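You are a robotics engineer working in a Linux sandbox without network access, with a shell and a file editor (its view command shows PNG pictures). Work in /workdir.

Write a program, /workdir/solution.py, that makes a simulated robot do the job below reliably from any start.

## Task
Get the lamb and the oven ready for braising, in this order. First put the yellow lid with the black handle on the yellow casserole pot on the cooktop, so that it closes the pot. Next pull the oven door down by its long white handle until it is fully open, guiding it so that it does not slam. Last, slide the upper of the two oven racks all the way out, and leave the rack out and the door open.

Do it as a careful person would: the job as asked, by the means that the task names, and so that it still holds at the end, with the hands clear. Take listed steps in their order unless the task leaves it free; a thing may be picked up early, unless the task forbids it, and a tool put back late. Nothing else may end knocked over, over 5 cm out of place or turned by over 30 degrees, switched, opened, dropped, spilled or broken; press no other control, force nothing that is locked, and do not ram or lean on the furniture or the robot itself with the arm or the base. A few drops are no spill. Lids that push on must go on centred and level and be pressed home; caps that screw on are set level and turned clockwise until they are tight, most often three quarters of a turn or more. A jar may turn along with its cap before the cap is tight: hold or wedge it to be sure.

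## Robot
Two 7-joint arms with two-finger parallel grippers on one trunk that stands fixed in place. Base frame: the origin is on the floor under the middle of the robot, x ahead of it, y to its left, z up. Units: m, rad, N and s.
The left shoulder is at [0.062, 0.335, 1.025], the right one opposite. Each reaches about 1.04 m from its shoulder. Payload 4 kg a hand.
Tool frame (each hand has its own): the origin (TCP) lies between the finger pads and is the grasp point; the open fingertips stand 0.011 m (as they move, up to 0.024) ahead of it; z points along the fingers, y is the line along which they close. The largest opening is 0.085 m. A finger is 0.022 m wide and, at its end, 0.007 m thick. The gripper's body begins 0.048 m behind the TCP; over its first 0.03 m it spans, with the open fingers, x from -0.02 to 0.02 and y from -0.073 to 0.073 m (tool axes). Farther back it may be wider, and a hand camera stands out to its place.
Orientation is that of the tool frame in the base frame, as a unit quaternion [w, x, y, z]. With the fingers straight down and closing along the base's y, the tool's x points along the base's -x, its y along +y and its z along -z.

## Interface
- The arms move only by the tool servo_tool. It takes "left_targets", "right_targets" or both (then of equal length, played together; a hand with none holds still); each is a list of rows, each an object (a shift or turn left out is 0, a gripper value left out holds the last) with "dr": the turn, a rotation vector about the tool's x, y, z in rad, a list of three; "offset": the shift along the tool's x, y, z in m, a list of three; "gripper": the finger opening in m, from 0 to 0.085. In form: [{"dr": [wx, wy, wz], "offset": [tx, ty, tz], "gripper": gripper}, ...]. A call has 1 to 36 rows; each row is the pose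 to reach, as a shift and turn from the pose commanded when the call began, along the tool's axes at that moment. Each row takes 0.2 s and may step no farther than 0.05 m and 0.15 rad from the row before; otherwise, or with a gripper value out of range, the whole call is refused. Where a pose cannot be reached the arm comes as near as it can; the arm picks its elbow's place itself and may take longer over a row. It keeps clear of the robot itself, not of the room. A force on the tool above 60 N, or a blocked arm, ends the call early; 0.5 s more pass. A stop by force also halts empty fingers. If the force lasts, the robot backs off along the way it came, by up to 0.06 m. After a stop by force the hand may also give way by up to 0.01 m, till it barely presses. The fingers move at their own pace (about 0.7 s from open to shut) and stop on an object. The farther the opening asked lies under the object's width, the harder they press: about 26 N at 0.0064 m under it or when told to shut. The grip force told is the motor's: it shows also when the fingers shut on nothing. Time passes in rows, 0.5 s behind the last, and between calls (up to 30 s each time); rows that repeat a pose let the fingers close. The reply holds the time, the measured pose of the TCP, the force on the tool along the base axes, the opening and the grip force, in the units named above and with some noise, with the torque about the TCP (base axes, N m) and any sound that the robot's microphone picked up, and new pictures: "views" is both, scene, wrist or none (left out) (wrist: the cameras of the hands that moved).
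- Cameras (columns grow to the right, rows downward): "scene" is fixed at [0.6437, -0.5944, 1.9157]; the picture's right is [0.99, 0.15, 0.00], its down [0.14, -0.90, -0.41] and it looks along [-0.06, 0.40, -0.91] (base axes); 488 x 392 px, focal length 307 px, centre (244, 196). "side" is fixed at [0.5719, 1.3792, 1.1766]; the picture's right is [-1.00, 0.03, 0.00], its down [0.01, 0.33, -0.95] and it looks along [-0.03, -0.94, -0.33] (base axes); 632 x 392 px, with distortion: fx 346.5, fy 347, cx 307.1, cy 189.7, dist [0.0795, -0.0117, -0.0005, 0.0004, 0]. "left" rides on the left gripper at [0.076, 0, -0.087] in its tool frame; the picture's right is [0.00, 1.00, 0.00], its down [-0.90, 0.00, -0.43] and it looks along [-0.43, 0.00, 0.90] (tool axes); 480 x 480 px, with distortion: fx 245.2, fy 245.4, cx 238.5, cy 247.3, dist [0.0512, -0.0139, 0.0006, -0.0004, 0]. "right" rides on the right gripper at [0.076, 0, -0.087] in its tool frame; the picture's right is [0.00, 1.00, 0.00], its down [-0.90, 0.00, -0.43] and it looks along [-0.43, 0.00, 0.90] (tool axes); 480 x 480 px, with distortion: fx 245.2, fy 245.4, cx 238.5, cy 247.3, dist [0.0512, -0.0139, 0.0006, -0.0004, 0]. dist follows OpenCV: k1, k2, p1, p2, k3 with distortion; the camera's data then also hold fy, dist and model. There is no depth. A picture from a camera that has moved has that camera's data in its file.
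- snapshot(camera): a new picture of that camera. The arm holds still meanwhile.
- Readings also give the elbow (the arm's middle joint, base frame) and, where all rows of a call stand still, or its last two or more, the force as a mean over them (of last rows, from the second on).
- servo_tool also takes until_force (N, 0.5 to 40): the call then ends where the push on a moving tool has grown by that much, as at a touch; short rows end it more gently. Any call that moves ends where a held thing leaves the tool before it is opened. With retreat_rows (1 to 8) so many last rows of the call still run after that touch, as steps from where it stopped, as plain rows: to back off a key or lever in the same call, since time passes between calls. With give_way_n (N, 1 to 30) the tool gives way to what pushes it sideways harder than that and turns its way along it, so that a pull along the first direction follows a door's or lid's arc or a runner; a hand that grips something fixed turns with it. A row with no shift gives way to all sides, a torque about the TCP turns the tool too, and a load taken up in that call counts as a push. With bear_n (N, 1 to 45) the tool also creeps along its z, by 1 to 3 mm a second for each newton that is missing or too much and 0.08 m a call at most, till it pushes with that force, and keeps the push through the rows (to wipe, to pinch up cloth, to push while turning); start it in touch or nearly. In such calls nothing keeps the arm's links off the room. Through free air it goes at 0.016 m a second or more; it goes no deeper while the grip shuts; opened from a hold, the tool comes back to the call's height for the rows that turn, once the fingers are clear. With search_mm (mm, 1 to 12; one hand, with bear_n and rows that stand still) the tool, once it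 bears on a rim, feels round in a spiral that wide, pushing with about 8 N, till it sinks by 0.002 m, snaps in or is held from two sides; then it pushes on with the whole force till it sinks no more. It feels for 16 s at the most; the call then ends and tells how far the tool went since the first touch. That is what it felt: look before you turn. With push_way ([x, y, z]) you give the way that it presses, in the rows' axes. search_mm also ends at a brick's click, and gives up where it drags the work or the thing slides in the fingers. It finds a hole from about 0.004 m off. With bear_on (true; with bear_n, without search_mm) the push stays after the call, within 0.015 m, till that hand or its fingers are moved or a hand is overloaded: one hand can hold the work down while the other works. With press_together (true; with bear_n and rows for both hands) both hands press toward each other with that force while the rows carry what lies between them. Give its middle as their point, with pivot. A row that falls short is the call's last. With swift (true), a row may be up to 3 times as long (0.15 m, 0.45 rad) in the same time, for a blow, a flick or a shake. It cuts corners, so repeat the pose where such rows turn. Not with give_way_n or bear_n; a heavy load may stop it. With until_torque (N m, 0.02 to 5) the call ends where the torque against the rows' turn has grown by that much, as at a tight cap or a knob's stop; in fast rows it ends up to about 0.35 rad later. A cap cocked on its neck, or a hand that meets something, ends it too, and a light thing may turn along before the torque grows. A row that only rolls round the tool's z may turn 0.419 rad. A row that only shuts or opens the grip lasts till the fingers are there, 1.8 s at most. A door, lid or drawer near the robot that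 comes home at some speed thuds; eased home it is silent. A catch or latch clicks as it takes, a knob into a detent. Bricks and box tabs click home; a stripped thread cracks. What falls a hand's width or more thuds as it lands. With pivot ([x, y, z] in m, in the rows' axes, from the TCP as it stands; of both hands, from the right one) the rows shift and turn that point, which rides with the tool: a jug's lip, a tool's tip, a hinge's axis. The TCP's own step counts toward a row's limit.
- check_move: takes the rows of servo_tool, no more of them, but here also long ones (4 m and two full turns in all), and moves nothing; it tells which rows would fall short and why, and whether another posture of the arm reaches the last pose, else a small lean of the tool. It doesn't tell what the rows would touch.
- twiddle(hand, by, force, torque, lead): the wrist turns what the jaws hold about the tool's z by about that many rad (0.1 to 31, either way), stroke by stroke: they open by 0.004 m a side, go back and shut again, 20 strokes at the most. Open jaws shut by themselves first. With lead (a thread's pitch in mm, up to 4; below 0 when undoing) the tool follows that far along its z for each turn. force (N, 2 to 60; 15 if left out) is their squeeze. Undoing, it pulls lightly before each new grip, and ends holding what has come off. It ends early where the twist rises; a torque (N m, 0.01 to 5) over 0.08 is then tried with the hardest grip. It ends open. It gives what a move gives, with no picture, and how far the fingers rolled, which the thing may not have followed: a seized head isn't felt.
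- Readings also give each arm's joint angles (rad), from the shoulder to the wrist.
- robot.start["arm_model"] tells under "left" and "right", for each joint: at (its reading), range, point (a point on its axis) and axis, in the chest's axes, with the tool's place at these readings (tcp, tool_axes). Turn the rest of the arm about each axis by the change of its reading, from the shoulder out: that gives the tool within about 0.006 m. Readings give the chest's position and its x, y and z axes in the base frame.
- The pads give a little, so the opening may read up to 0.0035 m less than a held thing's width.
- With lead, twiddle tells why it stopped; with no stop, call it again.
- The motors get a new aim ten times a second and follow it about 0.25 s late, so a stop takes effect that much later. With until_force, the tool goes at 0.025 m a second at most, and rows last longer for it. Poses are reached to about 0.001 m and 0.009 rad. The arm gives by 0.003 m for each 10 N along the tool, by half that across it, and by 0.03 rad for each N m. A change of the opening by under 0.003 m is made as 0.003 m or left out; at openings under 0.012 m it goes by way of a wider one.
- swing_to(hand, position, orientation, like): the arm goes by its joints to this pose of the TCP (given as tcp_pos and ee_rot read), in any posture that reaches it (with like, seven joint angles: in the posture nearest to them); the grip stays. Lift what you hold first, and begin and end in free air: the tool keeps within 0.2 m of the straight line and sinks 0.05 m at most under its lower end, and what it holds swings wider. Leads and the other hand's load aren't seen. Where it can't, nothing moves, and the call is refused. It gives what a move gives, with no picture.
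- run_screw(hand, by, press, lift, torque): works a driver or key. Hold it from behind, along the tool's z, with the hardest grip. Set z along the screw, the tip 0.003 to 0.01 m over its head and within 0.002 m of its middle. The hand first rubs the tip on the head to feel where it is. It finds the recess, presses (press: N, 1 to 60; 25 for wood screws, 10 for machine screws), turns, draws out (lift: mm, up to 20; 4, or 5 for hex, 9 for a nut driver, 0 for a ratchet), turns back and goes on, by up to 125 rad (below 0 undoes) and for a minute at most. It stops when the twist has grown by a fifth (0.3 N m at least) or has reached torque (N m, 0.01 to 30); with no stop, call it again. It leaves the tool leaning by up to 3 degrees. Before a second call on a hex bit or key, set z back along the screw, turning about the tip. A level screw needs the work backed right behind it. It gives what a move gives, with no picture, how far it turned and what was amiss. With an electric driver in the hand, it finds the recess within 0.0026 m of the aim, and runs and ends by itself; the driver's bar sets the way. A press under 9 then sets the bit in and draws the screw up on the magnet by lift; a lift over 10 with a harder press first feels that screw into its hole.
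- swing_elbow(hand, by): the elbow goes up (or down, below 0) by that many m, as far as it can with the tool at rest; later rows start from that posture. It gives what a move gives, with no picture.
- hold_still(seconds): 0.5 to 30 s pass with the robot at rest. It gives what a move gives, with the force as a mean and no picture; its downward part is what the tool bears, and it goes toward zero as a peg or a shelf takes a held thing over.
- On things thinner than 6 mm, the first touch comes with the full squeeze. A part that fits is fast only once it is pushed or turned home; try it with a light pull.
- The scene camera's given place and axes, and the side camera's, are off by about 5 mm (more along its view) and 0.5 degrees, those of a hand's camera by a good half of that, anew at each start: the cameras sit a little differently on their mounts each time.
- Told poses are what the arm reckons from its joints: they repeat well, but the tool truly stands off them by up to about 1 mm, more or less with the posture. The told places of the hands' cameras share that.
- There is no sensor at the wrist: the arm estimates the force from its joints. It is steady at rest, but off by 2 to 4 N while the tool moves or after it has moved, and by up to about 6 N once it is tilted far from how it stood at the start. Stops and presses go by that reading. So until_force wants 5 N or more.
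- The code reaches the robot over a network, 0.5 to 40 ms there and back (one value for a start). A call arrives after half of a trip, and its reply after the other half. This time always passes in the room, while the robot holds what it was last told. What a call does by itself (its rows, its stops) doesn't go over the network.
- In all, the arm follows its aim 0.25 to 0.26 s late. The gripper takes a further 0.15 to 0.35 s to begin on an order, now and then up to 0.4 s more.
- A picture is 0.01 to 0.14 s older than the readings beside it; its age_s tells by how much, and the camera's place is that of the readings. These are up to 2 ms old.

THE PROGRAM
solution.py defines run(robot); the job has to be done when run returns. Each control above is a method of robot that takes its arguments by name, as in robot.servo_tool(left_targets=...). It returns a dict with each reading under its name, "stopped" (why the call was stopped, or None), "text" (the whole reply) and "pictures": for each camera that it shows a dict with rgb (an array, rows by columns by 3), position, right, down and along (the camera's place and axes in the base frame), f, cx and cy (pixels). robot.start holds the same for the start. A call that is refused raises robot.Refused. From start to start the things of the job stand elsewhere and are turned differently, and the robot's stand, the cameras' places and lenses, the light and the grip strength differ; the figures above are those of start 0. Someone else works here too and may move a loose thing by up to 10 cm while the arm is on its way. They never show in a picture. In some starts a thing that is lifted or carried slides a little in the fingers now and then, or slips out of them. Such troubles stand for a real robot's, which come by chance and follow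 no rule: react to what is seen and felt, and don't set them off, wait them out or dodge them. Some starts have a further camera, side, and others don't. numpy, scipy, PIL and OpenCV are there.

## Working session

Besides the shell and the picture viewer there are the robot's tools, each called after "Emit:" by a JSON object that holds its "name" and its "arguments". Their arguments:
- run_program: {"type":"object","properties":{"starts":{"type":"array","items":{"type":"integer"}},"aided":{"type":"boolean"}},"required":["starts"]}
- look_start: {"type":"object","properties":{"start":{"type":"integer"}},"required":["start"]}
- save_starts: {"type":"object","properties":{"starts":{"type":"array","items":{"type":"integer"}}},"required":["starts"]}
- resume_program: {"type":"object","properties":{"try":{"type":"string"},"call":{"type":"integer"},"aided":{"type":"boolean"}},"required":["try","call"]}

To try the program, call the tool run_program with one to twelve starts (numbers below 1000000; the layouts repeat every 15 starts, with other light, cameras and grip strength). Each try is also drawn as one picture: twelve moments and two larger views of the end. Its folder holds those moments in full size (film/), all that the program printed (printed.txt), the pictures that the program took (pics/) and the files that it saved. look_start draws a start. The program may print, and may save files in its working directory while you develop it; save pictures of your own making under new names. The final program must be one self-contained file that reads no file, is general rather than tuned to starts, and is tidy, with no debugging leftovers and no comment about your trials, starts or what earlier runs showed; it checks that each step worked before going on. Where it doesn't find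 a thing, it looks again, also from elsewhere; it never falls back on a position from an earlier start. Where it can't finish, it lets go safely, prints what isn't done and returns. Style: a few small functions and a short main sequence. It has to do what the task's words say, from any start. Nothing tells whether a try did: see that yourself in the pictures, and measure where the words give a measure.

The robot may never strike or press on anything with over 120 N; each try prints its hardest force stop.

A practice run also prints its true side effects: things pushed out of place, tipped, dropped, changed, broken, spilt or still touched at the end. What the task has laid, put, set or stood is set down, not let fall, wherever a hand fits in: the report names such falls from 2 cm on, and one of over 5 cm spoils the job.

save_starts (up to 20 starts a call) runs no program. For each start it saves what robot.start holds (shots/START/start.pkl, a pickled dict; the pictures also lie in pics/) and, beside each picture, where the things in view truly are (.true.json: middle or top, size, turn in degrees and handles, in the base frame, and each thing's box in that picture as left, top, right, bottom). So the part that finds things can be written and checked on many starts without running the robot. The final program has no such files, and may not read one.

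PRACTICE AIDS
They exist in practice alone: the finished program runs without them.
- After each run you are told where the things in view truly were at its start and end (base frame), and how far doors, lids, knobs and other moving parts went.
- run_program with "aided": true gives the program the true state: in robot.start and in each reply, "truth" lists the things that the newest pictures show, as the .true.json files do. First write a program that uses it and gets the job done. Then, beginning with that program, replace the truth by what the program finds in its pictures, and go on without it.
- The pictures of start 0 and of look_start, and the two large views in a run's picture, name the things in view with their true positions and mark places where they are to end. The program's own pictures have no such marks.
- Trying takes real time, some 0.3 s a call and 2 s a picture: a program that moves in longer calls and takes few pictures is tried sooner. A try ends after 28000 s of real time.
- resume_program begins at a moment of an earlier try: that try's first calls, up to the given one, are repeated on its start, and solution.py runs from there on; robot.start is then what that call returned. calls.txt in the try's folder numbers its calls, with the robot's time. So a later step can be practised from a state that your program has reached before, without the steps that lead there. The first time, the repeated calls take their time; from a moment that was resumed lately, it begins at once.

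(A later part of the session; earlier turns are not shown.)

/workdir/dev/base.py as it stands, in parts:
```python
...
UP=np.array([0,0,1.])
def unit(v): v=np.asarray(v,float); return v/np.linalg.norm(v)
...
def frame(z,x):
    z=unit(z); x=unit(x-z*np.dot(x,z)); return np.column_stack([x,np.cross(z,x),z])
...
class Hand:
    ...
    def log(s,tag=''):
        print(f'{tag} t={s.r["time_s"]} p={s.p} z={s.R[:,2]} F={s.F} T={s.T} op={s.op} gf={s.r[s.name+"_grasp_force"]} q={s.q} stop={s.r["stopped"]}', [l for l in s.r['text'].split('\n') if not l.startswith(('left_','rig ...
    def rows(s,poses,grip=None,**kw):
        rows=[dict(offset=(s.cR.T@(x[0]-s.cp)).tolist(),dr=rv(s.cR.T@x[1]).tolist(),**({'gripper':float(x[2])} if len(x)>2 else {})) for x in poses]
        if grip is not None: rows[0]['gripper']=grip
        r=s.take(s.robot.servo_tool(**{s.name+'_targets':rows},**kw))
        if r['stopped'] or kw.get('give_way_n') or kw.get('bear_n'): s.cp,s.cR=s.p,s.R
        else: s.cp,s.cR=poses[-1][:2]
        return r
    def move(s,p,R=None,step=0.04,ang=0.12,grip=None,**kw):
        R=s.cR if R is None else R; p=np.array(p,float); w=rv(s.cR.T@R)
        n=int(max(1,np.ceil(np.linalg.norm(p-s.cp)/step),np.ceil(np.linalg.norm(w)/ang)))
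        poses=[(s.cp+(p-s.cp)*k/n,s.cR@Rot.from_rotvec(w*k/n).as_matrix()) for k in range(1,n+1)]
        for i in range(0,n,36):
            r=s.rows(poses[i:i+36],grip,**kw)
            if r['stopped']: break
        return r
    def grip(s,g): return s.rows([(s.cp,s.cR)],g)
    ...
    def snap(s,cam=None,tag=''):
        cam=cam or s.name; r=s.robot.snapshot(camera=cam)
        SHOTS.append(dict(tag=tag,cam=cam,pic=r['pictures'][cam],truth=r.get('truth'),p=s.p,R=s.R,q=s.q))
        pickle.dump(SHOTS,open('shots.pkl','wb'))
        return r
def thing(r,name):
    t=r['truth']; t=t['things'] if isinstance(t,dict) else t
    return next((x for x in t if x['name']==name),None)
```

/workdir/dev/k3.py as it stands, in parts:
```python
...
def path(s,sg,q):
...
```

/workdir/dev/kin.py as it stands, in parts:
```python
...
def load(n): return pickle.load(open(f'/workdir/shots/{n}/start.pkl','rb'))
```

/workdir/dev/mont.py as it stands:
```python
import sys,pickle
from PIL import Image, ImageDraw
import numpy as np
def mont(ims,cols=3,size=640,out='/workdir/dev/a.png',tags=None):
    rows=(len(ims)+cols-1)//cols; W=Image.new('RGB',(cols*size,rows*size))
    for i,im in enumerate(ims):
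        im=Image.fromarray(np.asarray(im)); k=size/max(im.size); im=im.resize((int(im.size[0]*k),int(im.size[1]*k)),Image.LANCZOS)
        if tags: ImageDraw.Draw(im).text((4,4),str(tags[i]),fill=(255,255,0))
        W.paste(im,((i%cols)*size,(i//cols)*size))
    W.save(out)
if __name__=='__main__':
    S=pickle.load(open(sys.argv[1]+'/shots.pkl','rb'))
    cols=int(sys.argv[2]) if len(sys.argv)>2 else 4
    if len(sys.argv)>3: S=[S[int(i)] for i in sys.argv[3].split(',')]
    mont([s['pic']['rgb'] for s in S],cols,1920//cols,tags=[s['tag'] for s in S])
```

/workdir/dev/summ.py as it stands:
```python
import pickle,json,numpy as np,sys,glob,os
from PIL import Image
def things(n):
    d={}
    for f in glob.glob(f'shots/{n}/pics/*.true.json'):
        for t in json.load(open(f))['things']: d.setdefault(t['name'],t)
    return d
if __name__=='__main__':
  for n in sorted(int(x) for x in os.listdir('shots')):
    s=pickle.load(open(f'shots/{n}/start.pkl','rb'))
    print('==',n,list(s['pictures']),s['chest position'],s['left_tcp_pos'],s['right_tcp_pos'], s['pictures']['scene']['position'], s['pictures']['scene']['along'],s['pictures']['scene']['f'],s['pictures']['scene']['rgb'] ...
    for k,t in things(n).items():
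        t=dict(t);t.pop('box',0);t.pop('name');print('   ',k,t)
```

View /workdir/dev/a.png

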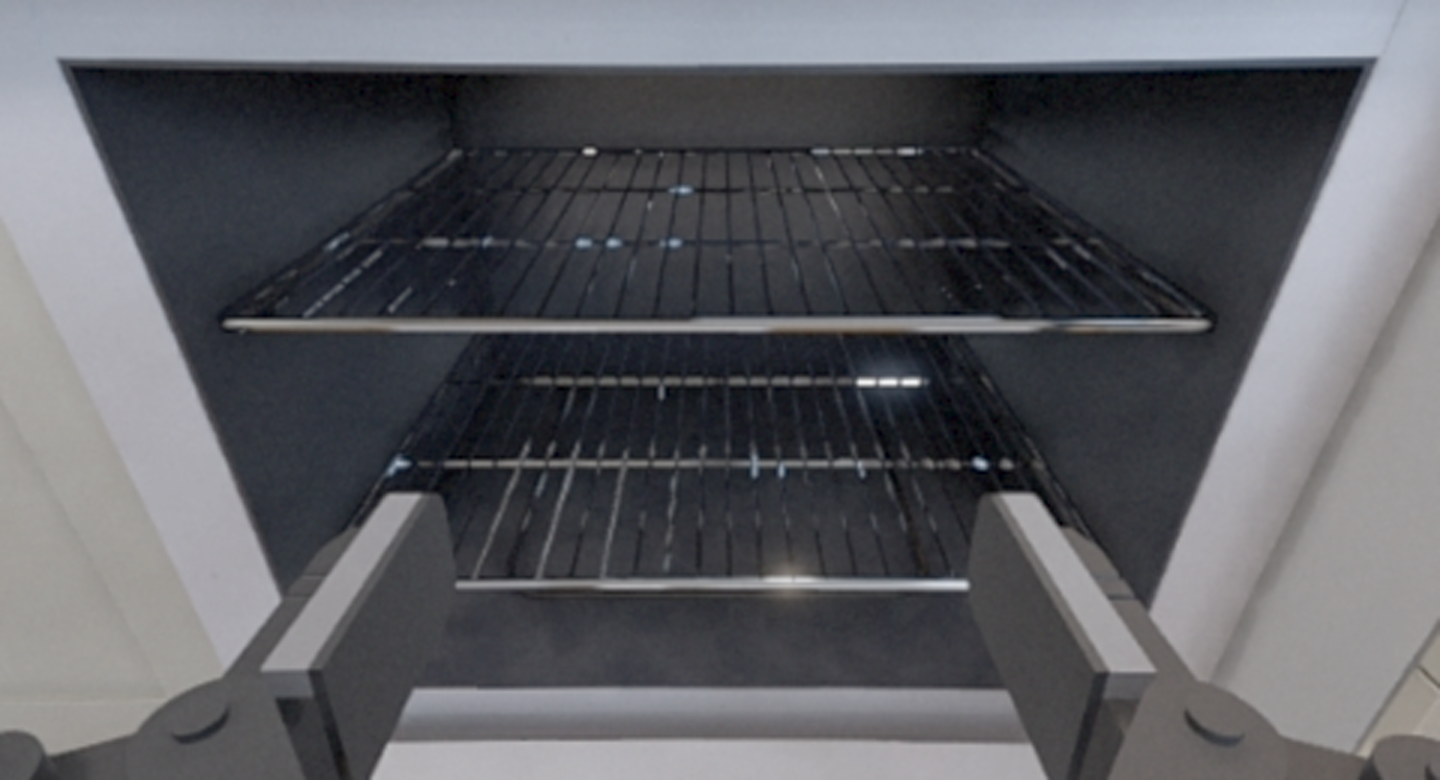

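```bash
cd /workdir; cat > dev/e9.py <<'E'
def run(robot):
    robot.start=robot.hold_still(seconds=0.5)
    L=Hand(robot,'left')
    piv=np.array([0.824,0.067,0.239]); a=unit([1,1,0]); n=np.cross(UP,a)
    def uw(th): t=np.radians(th); return UP*np.cos(t)+n*np.sin(t), n*np.cos(t)-UP*np.sin(t)
    def ang(tag,cam='side'):
        r=L.snap(cam,tag); d=thing(r,'oven door'); k=thing(r,'upper oven rack'); print('   door',d and d['now'],'rack',k and k['now'])
    def at(th,r,o,s=-0.03): u,w=uw(th); return piv+u*r+w*o+a*s
    z=L.cR[:,2]
    L.move(at(76,0.62,-0.045)-z*0.024); L.log('rise')
    L.move(at(76,0.53,-0.045)-z*0.024); L.log('over'); ang('over'); ang('over','left')
    L.rows([(at(t,0.53,-0.045)-z*0.024,L.cR) for t in np.arange(76.5,92,0.5)],until_force=10); L.log('press'); ang('press')
    e=L.p+z*0.024-piv; print('tip',e@n,e@UP)
    L.move(L.cp+UP*0.03,step=0.01); ang('rel')
    L.move(L.cp+UP*0.15,grip=0.085); L.log('up'); ang('up','left')
    R=frame(-n,-a); O=piv*[1,1,0]
    s=-0.1
    L.move(O+a*s+n*0.3+UP*0.62,frame(-n-UP*0.3,-a)); L.log('v1'); ang('v1','left')
    L.move(O+a*s+n*0.15+UP*0.70,frame(-n-UP*0.3,-a)); L.log('v2'); ang('v2','left')
    L.move(O+a*s+n*0.08+UP*0.70,frame(-n-UP*0.3,-a)); L.log('v3'); ang('v3','left')
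    L.move(O+a*s+n*0.05+UP*0.597,R,grip=0.05); L.log('v4'); ang('v4','left')
    L.move(O+a*s-n*0.059+UP*0.597,R,step=0.02,until_force=10); L.log('at'); ang('at','left'); ang('at')
    L.grip(0); L.log('grip')
    for i in range(6):
        r=L.move(L.cp+n*0.05,step=0.005,until_force=20); L.log('pull'); print((L.p-piv)@n); ang('pull')
        if r['stopped']: break
    L.grip(0.05); L.move(L.cp+n*0.06,step=0.02); L.log('off'); ang('off'); ang('off','left')
    L.move(L.cp+UP*0.2+n*0.02,frame(-n-UP*0.7,-a)); L.log('up'); ang('end'); ang('end','left')
E
cat dev/base.py dev/e9.py > solution.py
```

```text
(no output)
```

Emit:
{"name": "resume_program", "arguments": {"try": "runs/016_start0", "call": 39, "aided": true}}

```text
start 0: the program ran to its end; ended at 109 s after 42 calls; force stops 0; side effects: none; picture: runs/017_start0/film.png
truly, at the start (base frame, m): casserole lid middle [0.435, -0.354, 0.952], turned 27.0 degrees; casserole pot middle [0.922, -0.38, 0.97], turned -150.0 degrees; oven door middle [0.834, 0.057, 0.516], turned to -0.0 degrees (shut 0.0, open 88.0); front right burner knob middle [0.597, -0.144, 0.848], turned to 0.0 degrees (shut 0.0, open 190.0)
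truly, at the end (base frame, m): casserole lid middle [0.435, -0.354, 0.952], turned 27.0 degrees; casserole pot middle [0.922, -0.38, 0.97], turned -150.0 degrees; oven door middle [0.628, 0.262, 0.263], turned to 88.0 degrees (shut 0.0, open 88.0); upper oven rack middle [0.841, 0.05, 0.596], slid to 0.2686 (shut 0.0, open 0.27); oven dial middle [0.816, 0.075, 0.848], turned to 0.0 degrees (shut 0.0, open 240.0); back right burner knob middle [0.667, -0.073, 0.848], turned to 0.0 degrees (shut 0.0, open 190.0); front right burner knob middle [0.597, -0.144, 0.848], turned to 0.0 degrees (shut 0.0, open 190.0); back left burner knob middle [0.964, 0.224, 0.848], turned to 0.0 degrees (shut 0.0, open 190.0)
truly, parts that move: oven door turns from 0 (shut) to 88 (open) degrees: -0 at the start, -0 to 88 on the way, 88 at the end; front right burner knob turns from 0 (shut) to 190 (open) degrees: 0 at the start, 0 to 0 on the way, 0 at the end; oven dial turns from 0 (shut) to 240 (open) degrees: 0 at the start, 0 to 0 on the way, 0 at the end; back right burner knob turns from 0 (shut) to 190 (open) degrees: 0 at the start, 0 to 0 on the way, 0 at the end; back left burner knob turns from 0 (shut) to 190 (open) degrees: 0 at the start, 0 to 0 on the way, 0 at the end; front left burner knob turns from 0 (shut) to 190 (open) degrees: 0 at the start, 0 to 0 on the way, 0 at the end; upper oven rack slides from 0 (shut) to 270 (open) mm: 0 at the start, 0 to 268.6 on the way, 268.6 at the end; lower oven rack slides from 0 (shut) to 270 (open) mm: 0 at the start, 0 to 0 on the way, 0 at the end
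about the tool's z of: [5.061, -1.571]"]
-0.012940054095713867
   door 88.0 rack 0.0484
pull t=93.8 p=[0.7262 0.0228 0.5962] z=[ 0.7112 -0.703  -0.0008] F=[ 2.3 -0.9  4.5] T=[0.22 0.17 0.06] op=0.0081 gf=25.8 q=[-0.063  1.923 -0.429  1.11  -2.157  1.192 -1.41 ] stop=None ["left joints allow a turn about the tool's z of: [5.061, -1.745]"]
0.037900923471598943
   door 88.0 rack 0.0991
pull t=96.6 p=[0.6904 0.0581 0.5962] z=[ 0.7112 -0.703  -0.0008] F=[ 1.1 -1.6  4.4] T=[-0.09 -0.03  0.31] op=0.0081 gf=25.9 q=[-0.14   1.908 -0.38   1.257 -2.131  1.286 -1.344] stop=None ["left joints allow a turn about the tool's z of: [5.061, -1.745]"]
0.08817621561396242
   door 88.0 rack 0.1494
pull t=99.5 p=[0.6549 0.0938 0.5962] z=[ 0.7112 -0.703  -0.0008] F=[ 1.7 -0.7  4.7] T=[0.03 0.11 0.28] op=0.0081 gf=26.1 q=[-0.215  1.901 -0.323  1.377 -2.089  1.372 -1.292] stop=None ["left joints allow a turn about the tool's z of: [5.061, -1.92]"]
0.1385222184344446
   door 88.0 rack 0.1997
pull t=102.3 p=[0.6198 0.1289 0.5961] z=[ 0.709  -0.7052  0.0005] F=[ 2.7 -1.6  4.6] T=[-0.21  0.29  0.05] op=0.0081 gf=26.2 q=[-0.297  1.901 -0.267  1.475 -2.028  1.442 -1.241] stop=None ["left joints allow a turn about the tool's z of: [5.061, -1.92]"]
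0.18816111447374023
   door 88.0 rack 0.2492
pull t=104.5 p=[0.6045 0.1439 0.5959] z=[ 0.7094 -0.7048 -0.0018] F=[-0.8  1.6  2. ] T=[-0.01  0.02  0.16] op=0.0081 gf=25.8 q=[-0.333  1.902 -0.243  1.511 -1.997  1.468 -1.222] stop=stopped in row 8 (left hand): the force on the tool changed by as much as was asked; the commanded pose now lies on the row's line, as far along as the tool got ["left joints allow a turn about the tool's z of: [4.887, -1.92]", "stopped in row 8 (left hand): the force on the tool changed by as much as was asked; the commanded pose now lies on the row's line, as far along as the tool got"]
0.2095864499436926
   door 88.0 rack 0.2686
off t=107.2 p=[0.5624 0.1867 0.595 ] z=[ 0.7112 -0.703  -0.0045] F=[0.6 1.8 0.6] T=[-0.01 -0.03 -0.08] op=0.0504 gf=0.0 q=[-0.431  1.911 -0.159  1.592 -1.909  1.543 -1.178] stop=None ["left joints allow a turn about the tool's z of: [4.538, -1.92]"]
   door 88.0 rack 0.2686
   door 88.0 rack 0.2686
up t=109.0 p=[0.5481 0.2001 0.7958] z=[ 0.5812 -0.5789 -0.5718] F=[1.2 0.6 0.6] T=[-0.15  0.1  -0.13] op=0.0504 gf=0.0 q=[-0.288  0.913 -0.171  2.293 -2.276  0.89  -1.405] stop=None ["left joints allow a turn about the tool's z of: [5.411, -2.618]"]
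   door 88.0 rack 0.2686
   door 88.0 rack 0.2686
```

```bash
cd /workdir; sed -i 's/if not l.startswith((.left_.,.right_.,.chest.,.time_s.))/if not l.startswith(("left","right","chest","time_s","stopped"))/' dev/base.py; cut -c1-300 runs/017_start0/printed.txt | head -26; python3 dev/mont.py runs/017_start0 4 1,2,4,5,6,7,8,9,16,18,19,20
```

```text
rise t=64.2 p=[0.3746 0.4743 0.4515] z=[ 0.4557 -0.4553 -0.7649] F=[ 0.2  0.8 -0.1] T=[ 0.08 -0.09  0.02] op=0.0195 gf=0.1 q=[-0.532  1.772  0.534  1.782 -1.958  1.34   0.248] stop=None ["left joints allow a turn about the tool's z of: [3.316, -3.491]"]
over t=65.4 p=[0.4365 0.4125 0.4282] z=[ 0.4548 -0.457  -0.7644] F=[-0.1  0.7  1.7] T=[0.02 0.13 0.08] op=0.0195 gf=0.2 q=[-0.374  1.778  0.403  1.738 -2.094  1.23   0.178] stop=None ["left joints allow a turn about the tool's z of: [3.491, -5.061]"]
   door 83.1 rack 0.0
   door 83.1 rack 0.0
press t=71.3 p=[0.4177 0.4313 0.3205] z=[ 0.4548 -0.457  -0.7644] F=[-0.5  1.5  3.6] T=[ 0.13  0.08 -0.09] op=0.0195 gf=0.2 q=[-0.457  2.021  0.403  1.398 -2.093  1.164  0.112] stop=stopped in row 26 (left hand): the force on the tool changed by as much as was asked; the commanded pose now lies on t
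   door 88.0 rack 0.0
tip 0.529428939603077 0.0631491207010384
   door 88.0 rack 0.0
up t=74.1 p=[0.4184 0.4299 0.5006] z=[ 0.4547 -0.4523 -0.7672] F=[-0.3  0.   1.8] T=[ 0.12 -0.24  0.05] op=0.0853 gf=0.1 q=[-0.414  1.628  0.466  1.923 -2.002  1.285  0.23 ] stop=None ["left joints allow a turn about the tool's z of: [3.316, -5.061]"]
   door 88.0 rack 0.0
v1 t=77.6 p=[0.5427 0.2066 0.6186] z=[ 0.6764 -0.6774 -0.2891] F=[0.5 1.3 0.6] T=[0.15 0.15 0.16] op=0.0853 gf=0.0 q=[-0.452  1.662 -0.14   1.93  -2.054  1.328 -1.086] stop=None ["left joints allow a turn about the tool's z of: [4.712, -3.316]"]
   door 88.0 rack 0.0
v2 t=79.2 p=[0.649  0.0999 0.6985] z=[ 0.6757 -0.6783 -0.2887] F=[1.  0.9 1.3] T=[0.07 0.14 0.04] op=0.0853 gf=0.0 q=[-0.22   1.449 -0.347  1.85  -2.34   1.105 -1.21 ] stop=None ["left joints allow a turn about the tool's z of: [5.585, -3.491]"]
   door 88.0 rack 0.0
v3 t=80.3 p=[0.6979 0.0508 0.6982] z=[ 0.6774 -0.6773 -0.287 ] F=[1.4 2.3 1. ] T=[ 0.08 -0.05 -0.27] op=0.0853 gf=0.1 q=[-0.124  1.459 -0.4    1.677 -2.403  0.983 -1.276] stop=None ["left joints allow a turn about the tool's z of: [5.585, -3.316]"]
   door 88.0 rack 0.0
v4 t=81.6 p=[0.7189 0.0303 0.5947] z=[ 0.7103 -0.7039 -0.0017] F=[0.4 1.  1.2] T=[0.23 0.15 0.13] op=0.0504 gf=0.0 q=[-0.072  1.916 -0.407  1.14  -2.162  1.218 -1.4  ] stop=None ["left joints allow a turn about the tool's z of: [5.061, -1.745]"]
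   door 88.0 rack 0.0
at t=86.6 p=[ 0.7963 -0.0467  0.5946] z=[ 0.7099 -0.7043 -0.003 ] F=[0.6 1.5 1.6] T=[0.17 0.17 0.04] op=0.0504 gf=0.0 q=[ 0.126  1.993 -0.483  0.698 -2.166  0.984 -1.62 ] stop=None ["left joints allow a turn about the tool's z of: [5.061, -1.396]"]
   door 88.0 rack 0.0
   door 88.0 rack 0.0
grip t=88.2 p=[ 0.7963 -0.0472  0.596 ] z=[ 0.7112 -0.703  -0.0008] F=[-0.4  0.7  3.5] T=[-0.03  0.24 -0.02] op=0.0081 gf=26.1 q=[ 0.124  1.991 -0.485  0.703 -2.166  0.986 -1.62 ] stop=None ["left joints allow a turn about the tool's z of: [5.061, -1.396]"]
pull t=91.0 p=[ 0.762  -0.0133  0.5962] z=[ 0.7103 -0.7039  0.0024] F=[ 2.6 -0.7  5.9] T=[0.08 0.35 0.  ] op=0.0081 gf=25.8 q=[ 0.033  1.948 -0.456  0.927 -2.182  1.1   -1.504] stop=None ["left joints allow a turn about the tool's z of: [5.061, -1.571]"]
-0.012940054095713867
   door 88.0 rack 0.0484
pull t=93.8 p=[0.7262 0.0228 0.5962] z=[ 0.7112 -0.703  -0.0008] F=[ 2.3 -0.9  4.5] T=[0.22 0.17 0.06] op=0.0081 gf=25.8 q=[-0.063  1.923 -0.429  1.11  -2.157  1.192 -1.41 ] stop=None ["left joints allow a turn about the tool's z of: [5.061, -1.745]"]
```

View /workdir/dev/a.png

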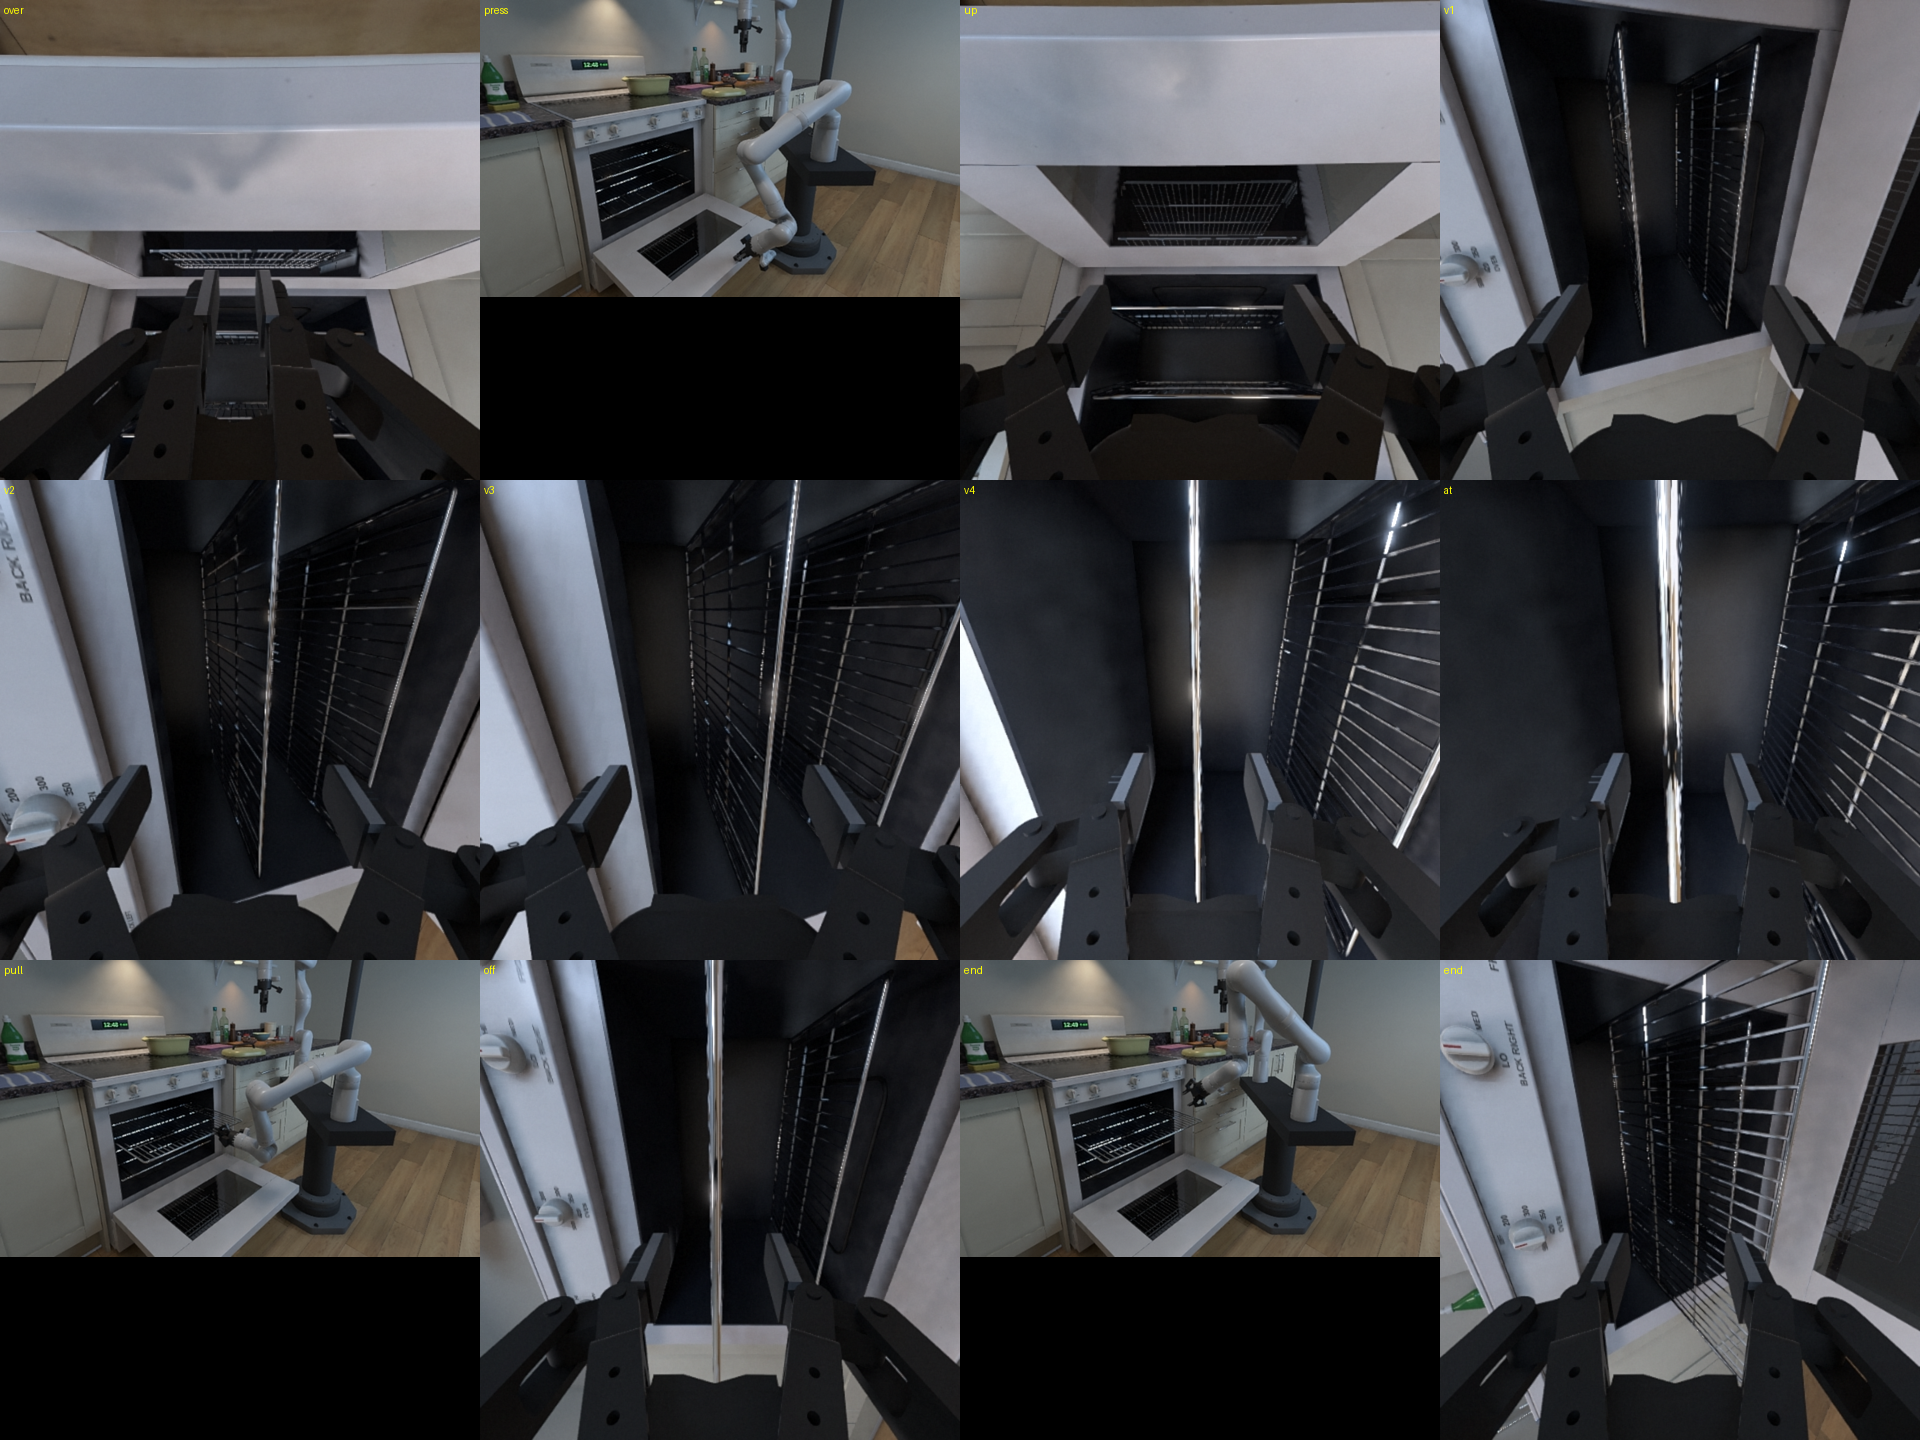

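```bash
cd /workdir; python3 - <<'E'
import pickle
for i,s in enumerate(pickle.load(open('runs/010_start2/shots.pkl','rb'))): print(i,s['tag'],s['cam'],[(t['centre'],t['yaw'],t['tilt']) for t in s['truth'] if 'casserole' in t['name']])
E
python3 dev/mont.py runs/010_start2 4 0,1,2,3,6,8,9,11,12,14,16,17
```

```text
0 Lsurvey left [([0.444, -0.477, 0.952], 148.0, 0), ([0.958, -0.345, 0.97], -150.0, 0)]
1 over20 right [([0.444, -0.477, 0.952], 148.0, 0), ([0.958, -0.345, 0.97], -150.0, 0)]
2 over10 right [([0.444, -0.477, 0.952], 148.0, 0), ([0.958, -0.345, 0.97], -150.0, 0)]
3 at right [([0.444, -0.477, 0.952], 148.0, 0), ([0.958, -0.345, 0.97], -150.0, 0)]
4 grip right [([0.444, -0.477, 0.952], 148.0, 0), ([0.958, -0.345, 0.97], -150.0, 0)]
5 staged right [([0.612, -0.399, 0.952], -150.0, 0), ([0.958, -0.345, 0.97], -150.0, 0)]
6 tilt10 right [([0.612, -0.399, 0.952], -150.0, 0), ([0.958, -0.345, 0.97], -150.0, 0)]
7 at2 right [([0.612, -0.399, 0.952], -150.0, 0), ([0.958, -0.345, 0.97], -150.0, 0)]
8 grip2 right [([0.612, -0.399, 0.952], -150.0, 0), ([0.958, -0.345, 0.97], -150.0, 0)]
9 lift2 right [([0.624, -0.393, 1.065], -151.0, 24), ([0.958, -0.345, 0.97], -150.0, 0)]
10 Llift left [([0.624, -0.393, 1.065], -151.0, 24), ([0.958, -0.345, 0.97], -150.0, 0)]
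11 above right [([0.953, -0.347, 1.06], -150.0, 1), ([0.962, -0.344, 0.97], -150.0, 0)]
12 Labove left [([0.953, -0.347, 1.06], -150.0, 1), ([0.962, -0.344, 0.97], -150.0, 0)]
13 down right [([0.953, -0.347, 1.06], -150.0, 1), ([0.962, -0.344, 0.97], -150.0, 0)]
14 let right [([0.953, -0.347, 1.06], -150.0, 1), ([0.962, -0.344, 0.97], -150.0, 0)]
15 Llet left [([0.953, -0.347, 1.06], -150.0, 1), ([0.962, -0.344, 0.97], -150.0, 0)]
16 back right [([0.953, -0.347, 1.06], -150.0, 1), ([0.962, -0.344, 0.97], -150.0, 0)]
17 scene scene [([0.953, -0.347, 1.06], -150.0, 1), ([0.962, -0.344, 0.97], -150.0, 0)]
```

View /workdir/dev/a.png

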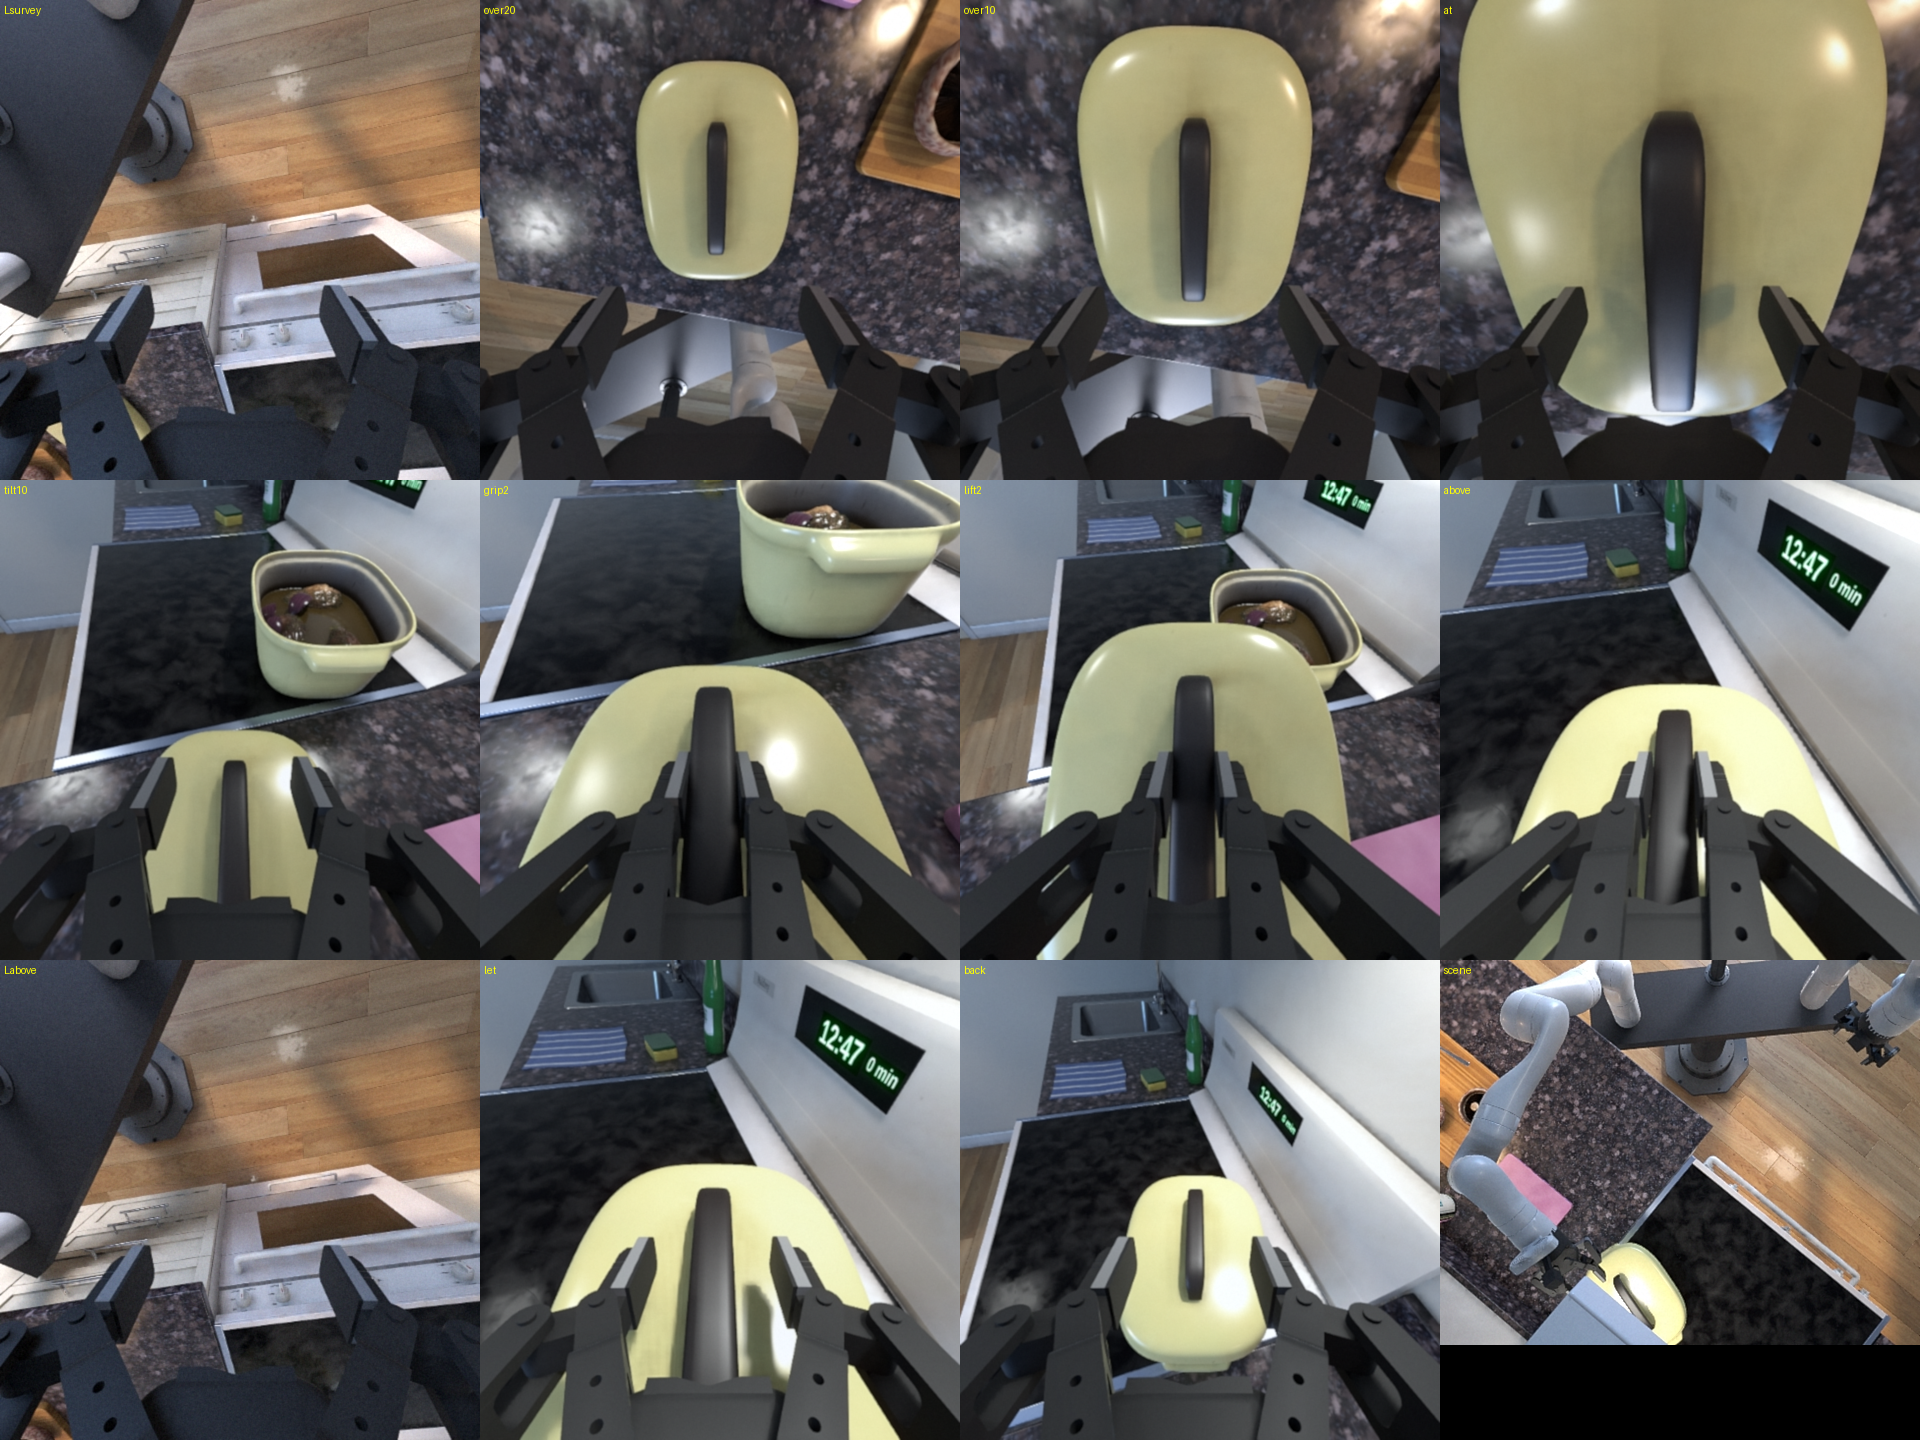

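```bash
cd /workdir; python3 - <<'E'
import sys; sys.path.insert(0,'dev')
from summ import *
np.set_printoptions(precision=2,suppress=True,linewidth=220)
a=np.array([.7071,.7071,0]); n=np.array([-.7071,.7071,0])
for k in range(15):
    s=pickle.load(open(f'shots/{k}/start.pkl','rb')); t=things(k); l=t['casserole lid']; pv=np.array(t['oven door']['pivot']); e=np.array(l['centre'])-pv
    print(k,'lid s,n %.2f %.2f'%(e@a,e@n),l['yaw'],'L',np.array(s['left_tcp_pos']),np.array(s['left_joint angles']),'R',np.array(s['right_tcp_pos']),np.array(s['right_joint angles']))
Q=[];P=[]
for k in range(75):
    s=pickle.load(open(f'shots/{k}/start.pkl','rb')); Q.append(s['left_joint angles']+s['right_joint angles']); P.append(s['left_tcp_pos']+s['right_tcp_pos']+s['left_ee_rot']+s['right_ee_rot']+s['chest position'])
    if k>=15 and np.abs(np.array(Q[-1])-Q[k%15]).max()>0.3: print(k,np.array(Q[-1]),np.array(P[-1][:6]))
print(np.min(Q,0),np.max(Q,0)); print(np.min(P,0),np.max(P,0))
E
```

```text
0 lid s,n -0.57 -0.02 27.0 L [0.33 0.19 1.25] [ 0.42  0.02 -0.06  1.17  0.    1.95  2.65] R [ 0.35 -0.13  1.18] [ 0.55  0.1  -0.04  1.32  0.01  1.73  2.55]
1 lid s,n -0.78 0.01 33.0 L [0.34 0.15 1.18] [ 0.53  0.06 -0.03  1.36  0.    1.73  2.59] R [ 0.36 -0.1   1.18] [ 0.63  0.17 -0.02  1.23  0.    1.74  2.49]
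2 lid s,n -0.70 -0.12 148.0 L [0.33 0.18 1.22] [0.51 0.01 0.02 1.29 0.   1.85 2.65] R [ 0.35 -0.14  1.21] [ 0.51  0.1  -0.08  1.24  0.01  1.8   2.54]
3 lid s,n -0.62 -0.15 -161.0 L [0.34 0.16 1.22] [ 0.52  0.07 -0.03  1.24  0.    1.84  2.59] R [ 0.35 -0.14  1.18] [ 0.56  0.08 -0.01  1.34  0.    1.73  2.57]
4 lid s,n -0.51 -0.06 -107.0 L [0.39 0.25 1.18] [ 0.09  0.07 -0.17  1.34  0.01  1.72  2.88] R [ 0.35 -0.14  1.18] [ 0.56  0.08 -0.02  1.33  0.    1.73  2.56]
5 lid s,n -0.51 0.01 55.0 L [0.35 0.15 1.18] [ 0.36  0.08 -0.23  1.34  0.02  1.73  2.55] R [ 0.36 -0.1   1.18] [ 0.62  0.17 -0.04  1.23  0.01  1.74  2.48]
6 lid s,n -0.50 -0.02 -73.0 L [0.39 0.24 1.18] [-0.73  0.29 -1.38  1.31  0.29  1.77  2.56] R [ 0.37 -0.09  1.18] [ 0.64  0.2  -0.04  1.2   0.01  1.75  2.46]
7 lid s,n -0.64 -0.03 48.0 L [0.34 0.17 1.18] [ 0.51  0.02 -0.02  1.4   0.    1.72  2.62] R [ 0.36 -0.12  1.18] [ 0.56  0.12 -0.06  1.28  0.01  1.73  2.52]
8 lid s,n -0.67 -0.00 134.0 L [0.33 0.17 1.18] [ 0.43  0.02 -0.09  1.4   0.    1.72  2.62] R [ 0.36 -0.12  1.22] [ 0.5   0.14 -0.13  1.15  0.02  1.85  2.52]
9 lid s,n -0.69 -0.10 46.0 L [0.34 0.17 1.18] [ 0.58  0.02  0.05  1.4  -0.    1.72  2.62] R [ 0.37 -0.09  1.18] [ 0.62  0.18 -0.04  1.21  0.01  1.74  2.47]
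10 lid s,n -0.59 -0.04 116.0 L [0.4  0.23 1.18] [ 0.11  0.11 -0.2   1.31  0.02  1.73  2.84] R [ 0.35 -0.14  1.21] [ 0.52  0.1  -0.07  1.22  0.01  1.83  2.56]
11 lid s,n -0.61 -0.05 -66.0 L [0.33 0.18 1.22] [ 0.49  0.02 -0.01  1.29 -0.    1.83  2.63] R [ 0.36 -0.12  1.18] [ 0.58  0.13 -0.04  1.28  0.01  1.73  2.52]
12 lid s,n -0.67 -0.08 135.0 L [0.4  0.23 1.18] [ 2.33 -0.45  1.42  1.34  0.46  1.84  2.35] R [ 0.37 -0.08  1.18] [ 0.68  0.2   0.    1.19 -0.    1.75  2.47]
13 lid s,n -0.52 -0.10 -138.0 L [0.34 0.16 1.18] [ 0.46  0.05 -0.1   1.36  0.01  1.72  2.59] R [ 0.36 -0.1   1.18] [ 0.62  0.17 -0.04  1.22  0.01  1.74  2.48]
14 lid s,n -0.56 -0.08 -120.0 L [0.34 0.17 1.18] [0.53 0.02 0.01 1.4  0.   1.72 2.62] R [ 0.34 -0.15  1.18] [ 0.55  0.06 -0.01  1.35  0.    1.72  2.58]
17 [ 0.04  0.07 -0.23  1.35  0.02  1.72  2.88  0.55  0.14 -0.07  1.13  0.01  1.87  2.52] [ 0.39  0.25  1.18  0.36 -0.12  1.22]
19 [ 0.41  0.1  -0.2   1.31  0.02  1.73  2.53  0.56  0.07 -0.01  1.35  0.    1.73  2.57] [ 0.35  0.14  1.18  0.35 -0.15  1.18]
20 [ 0.67 -0.04  0.19  1.39  0.01  1.79  2.66  0.62  0.18 -0.04  1.22  0.01  1.74  2.48] [ 0.32  0.2   1.2   0.36 -0.1   1.18]
21 [ 0.    0.1  -0.32  1.31  0.03  1.73  2.83  0.58  0.13 -0.04  1.28  0.01  1.73  2.52] [ 0.4   0.23  1.18  0.36 -0.12  1.18]
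25 [ 0.55  0.    0.06  1.26  0.    1.87  2.65  0.63  0.18 -0.04  1.21  0.01  1.75  2.48] [ 0.33  0.19  1.23  0.36 -0.09  1.18]
27 [ 0.47  0.01 -0.04  1.41  0.    1.72  2.63  0.55  0.1  -0.04  1.32  0.    1.73  2.55] [ 0.33  0.18  1.18  0.35 -0.14  1.18]
31 [ 0.    0.11 -0.33  1.31  0.04  1.73  2.82  0.64  0.19 -0.04  1.2   0.01  1.75  2.47] [ 0.4   0.23  1.18  0.37 -0.09  1.18]
34 [ 0.55  0.05  0.    1.37  0.    1.73  2.6   0.58  0.13 -0.04  1.28  0.01  1.73  2.52] [ 0.34  0.16  1.18  0.36 -0.12  1.18]
38 [ 0.76 -0.07  0.29  1.39  0.02  1.82  2.67  0.56  0.1  -0.04  1.31  0.01  1.73  2.54] [ 0.31  0.21  1.21  0.35 -0.13  1.18]
40 [ 0.42 -0.02 -0.07  1.44  0.    1.72  2.66  0.55  0.06 -0.01  1.36  0.    1.72  2.58] [ 0.33  0.19  1.18  0.34 -0.15  1.18]
41 [-0.73  0.31 -1.41  1.3   0.31  1.77  2.53  0.52  0.15 -0.12  1.14  0.02  1.86  2.51] [ 0.39  0.24  1.18  0.36 -0.12  1.22]
42 [ 0.73 -0.01  0.26  1.22  0.    1.93  2.67  0.6   0.15 -0.04  1.25  0.01  1.74  2.5 ] [ 0.32  0.19  1.25  0.36 -0.11  1.18]
47 [-0.44  0.15 -0.86  1.31  0.12  1.73  2.75  0.63  0.19 -0.04  1.21  0.01  1.75  2.47] [ 0.39  0.24  1.18  0.36 -0.09  1.18]
49 [ 0.54  0.07 -0.02  1.35  0.    1.72  2.58  0.56  0.08 -0.01  1.33  0.    1.73  2.57] [ 0.35  0.15  1.18  0.35 -0.14  1.18]
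51 [ 2.34 -0.47  1.39  1.34  0.48  1.85  2.32  0.63  0.14  0.    1.26  0.    1.74  2.52] [ 0.4   0.23  1.18  0.36 -0.11  1.18]
57 [ 0.65 -0.02  0.17  1.32  0.01  1.84  2.66  0.56  0.11 -0.04  1.3   0.01  1.73  2.54] [ 0.32  0.19  1.22  0.35 -0.13  1.18]
58 [-0.86  0.33 -1.55  1.34  0.34  1.78  2.52 -0.1   0.09  0.64  1.34 -0.06  1.73 -2.41] [ 0.38  0.25  1.18  0.34 -0.54  1.18]
64 [ 0.44  0.02 -0.09  1.39  0.    1.72  2.61  0.55  0.07 -0.01  1.24  0.    1.82  2.58] [ 0.34  0.17  1.18  0.34 -0.15  1.21]
66 [-0.19  0.13 -0.56  1.3   0.07  1.73  2.78  0.67  0.21 -0.    1.1   0.    1.83  2.47] [ 0.4   0.23  1.18  0.37 -0.09  1.21]
68 [-0.24  0.11 -0.58  1.32  0.06  1.73  2.81  0.56  0.12 -0.06  1.29  0.01  1.73  2.53] [ 0.39  0.24  1.18  0.36 -0.12  1.18]
70 [ 0.56  0.06  0.01  1.36  0.    1.72  2.58  0.55  0.05 -0.    1.37  0.    1.72  2.59] [ 0.34  0.15  1.18  0.34 -0.16  1.18]
72 [ 1.36 -0.07  0.81  1.38  0.05  1.81  2.61  0.61  0.14 -0.01  1.26  0.    1.74  2.52] [ 0.32  0.2   1.21  0.36 -0.11  1.18]
[-0.88 -0.47 -1.57  1.17 -0.    1.72  2.32 -0.1   0.03 -0.13  1.09 -0.06  1.72 -2.41] [2.34 0.33 1.42 1.44 0.48 1.95 2.93 0.68 0.22 0.64 1.39 0.02 1.87 2.61]
[ 0.31  0.13  1.18  0.34 -0.54  1.18 -0.   -0.    1.   -0.   -0.   -0.    1.   -0.   -0.   -0.    1.02] [ 0.4   0.26  1.25  0.37 -0.07  1.22  0.    0.    1.    0.    0.    0.    1.    0.    0.    0.    1.02]
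```

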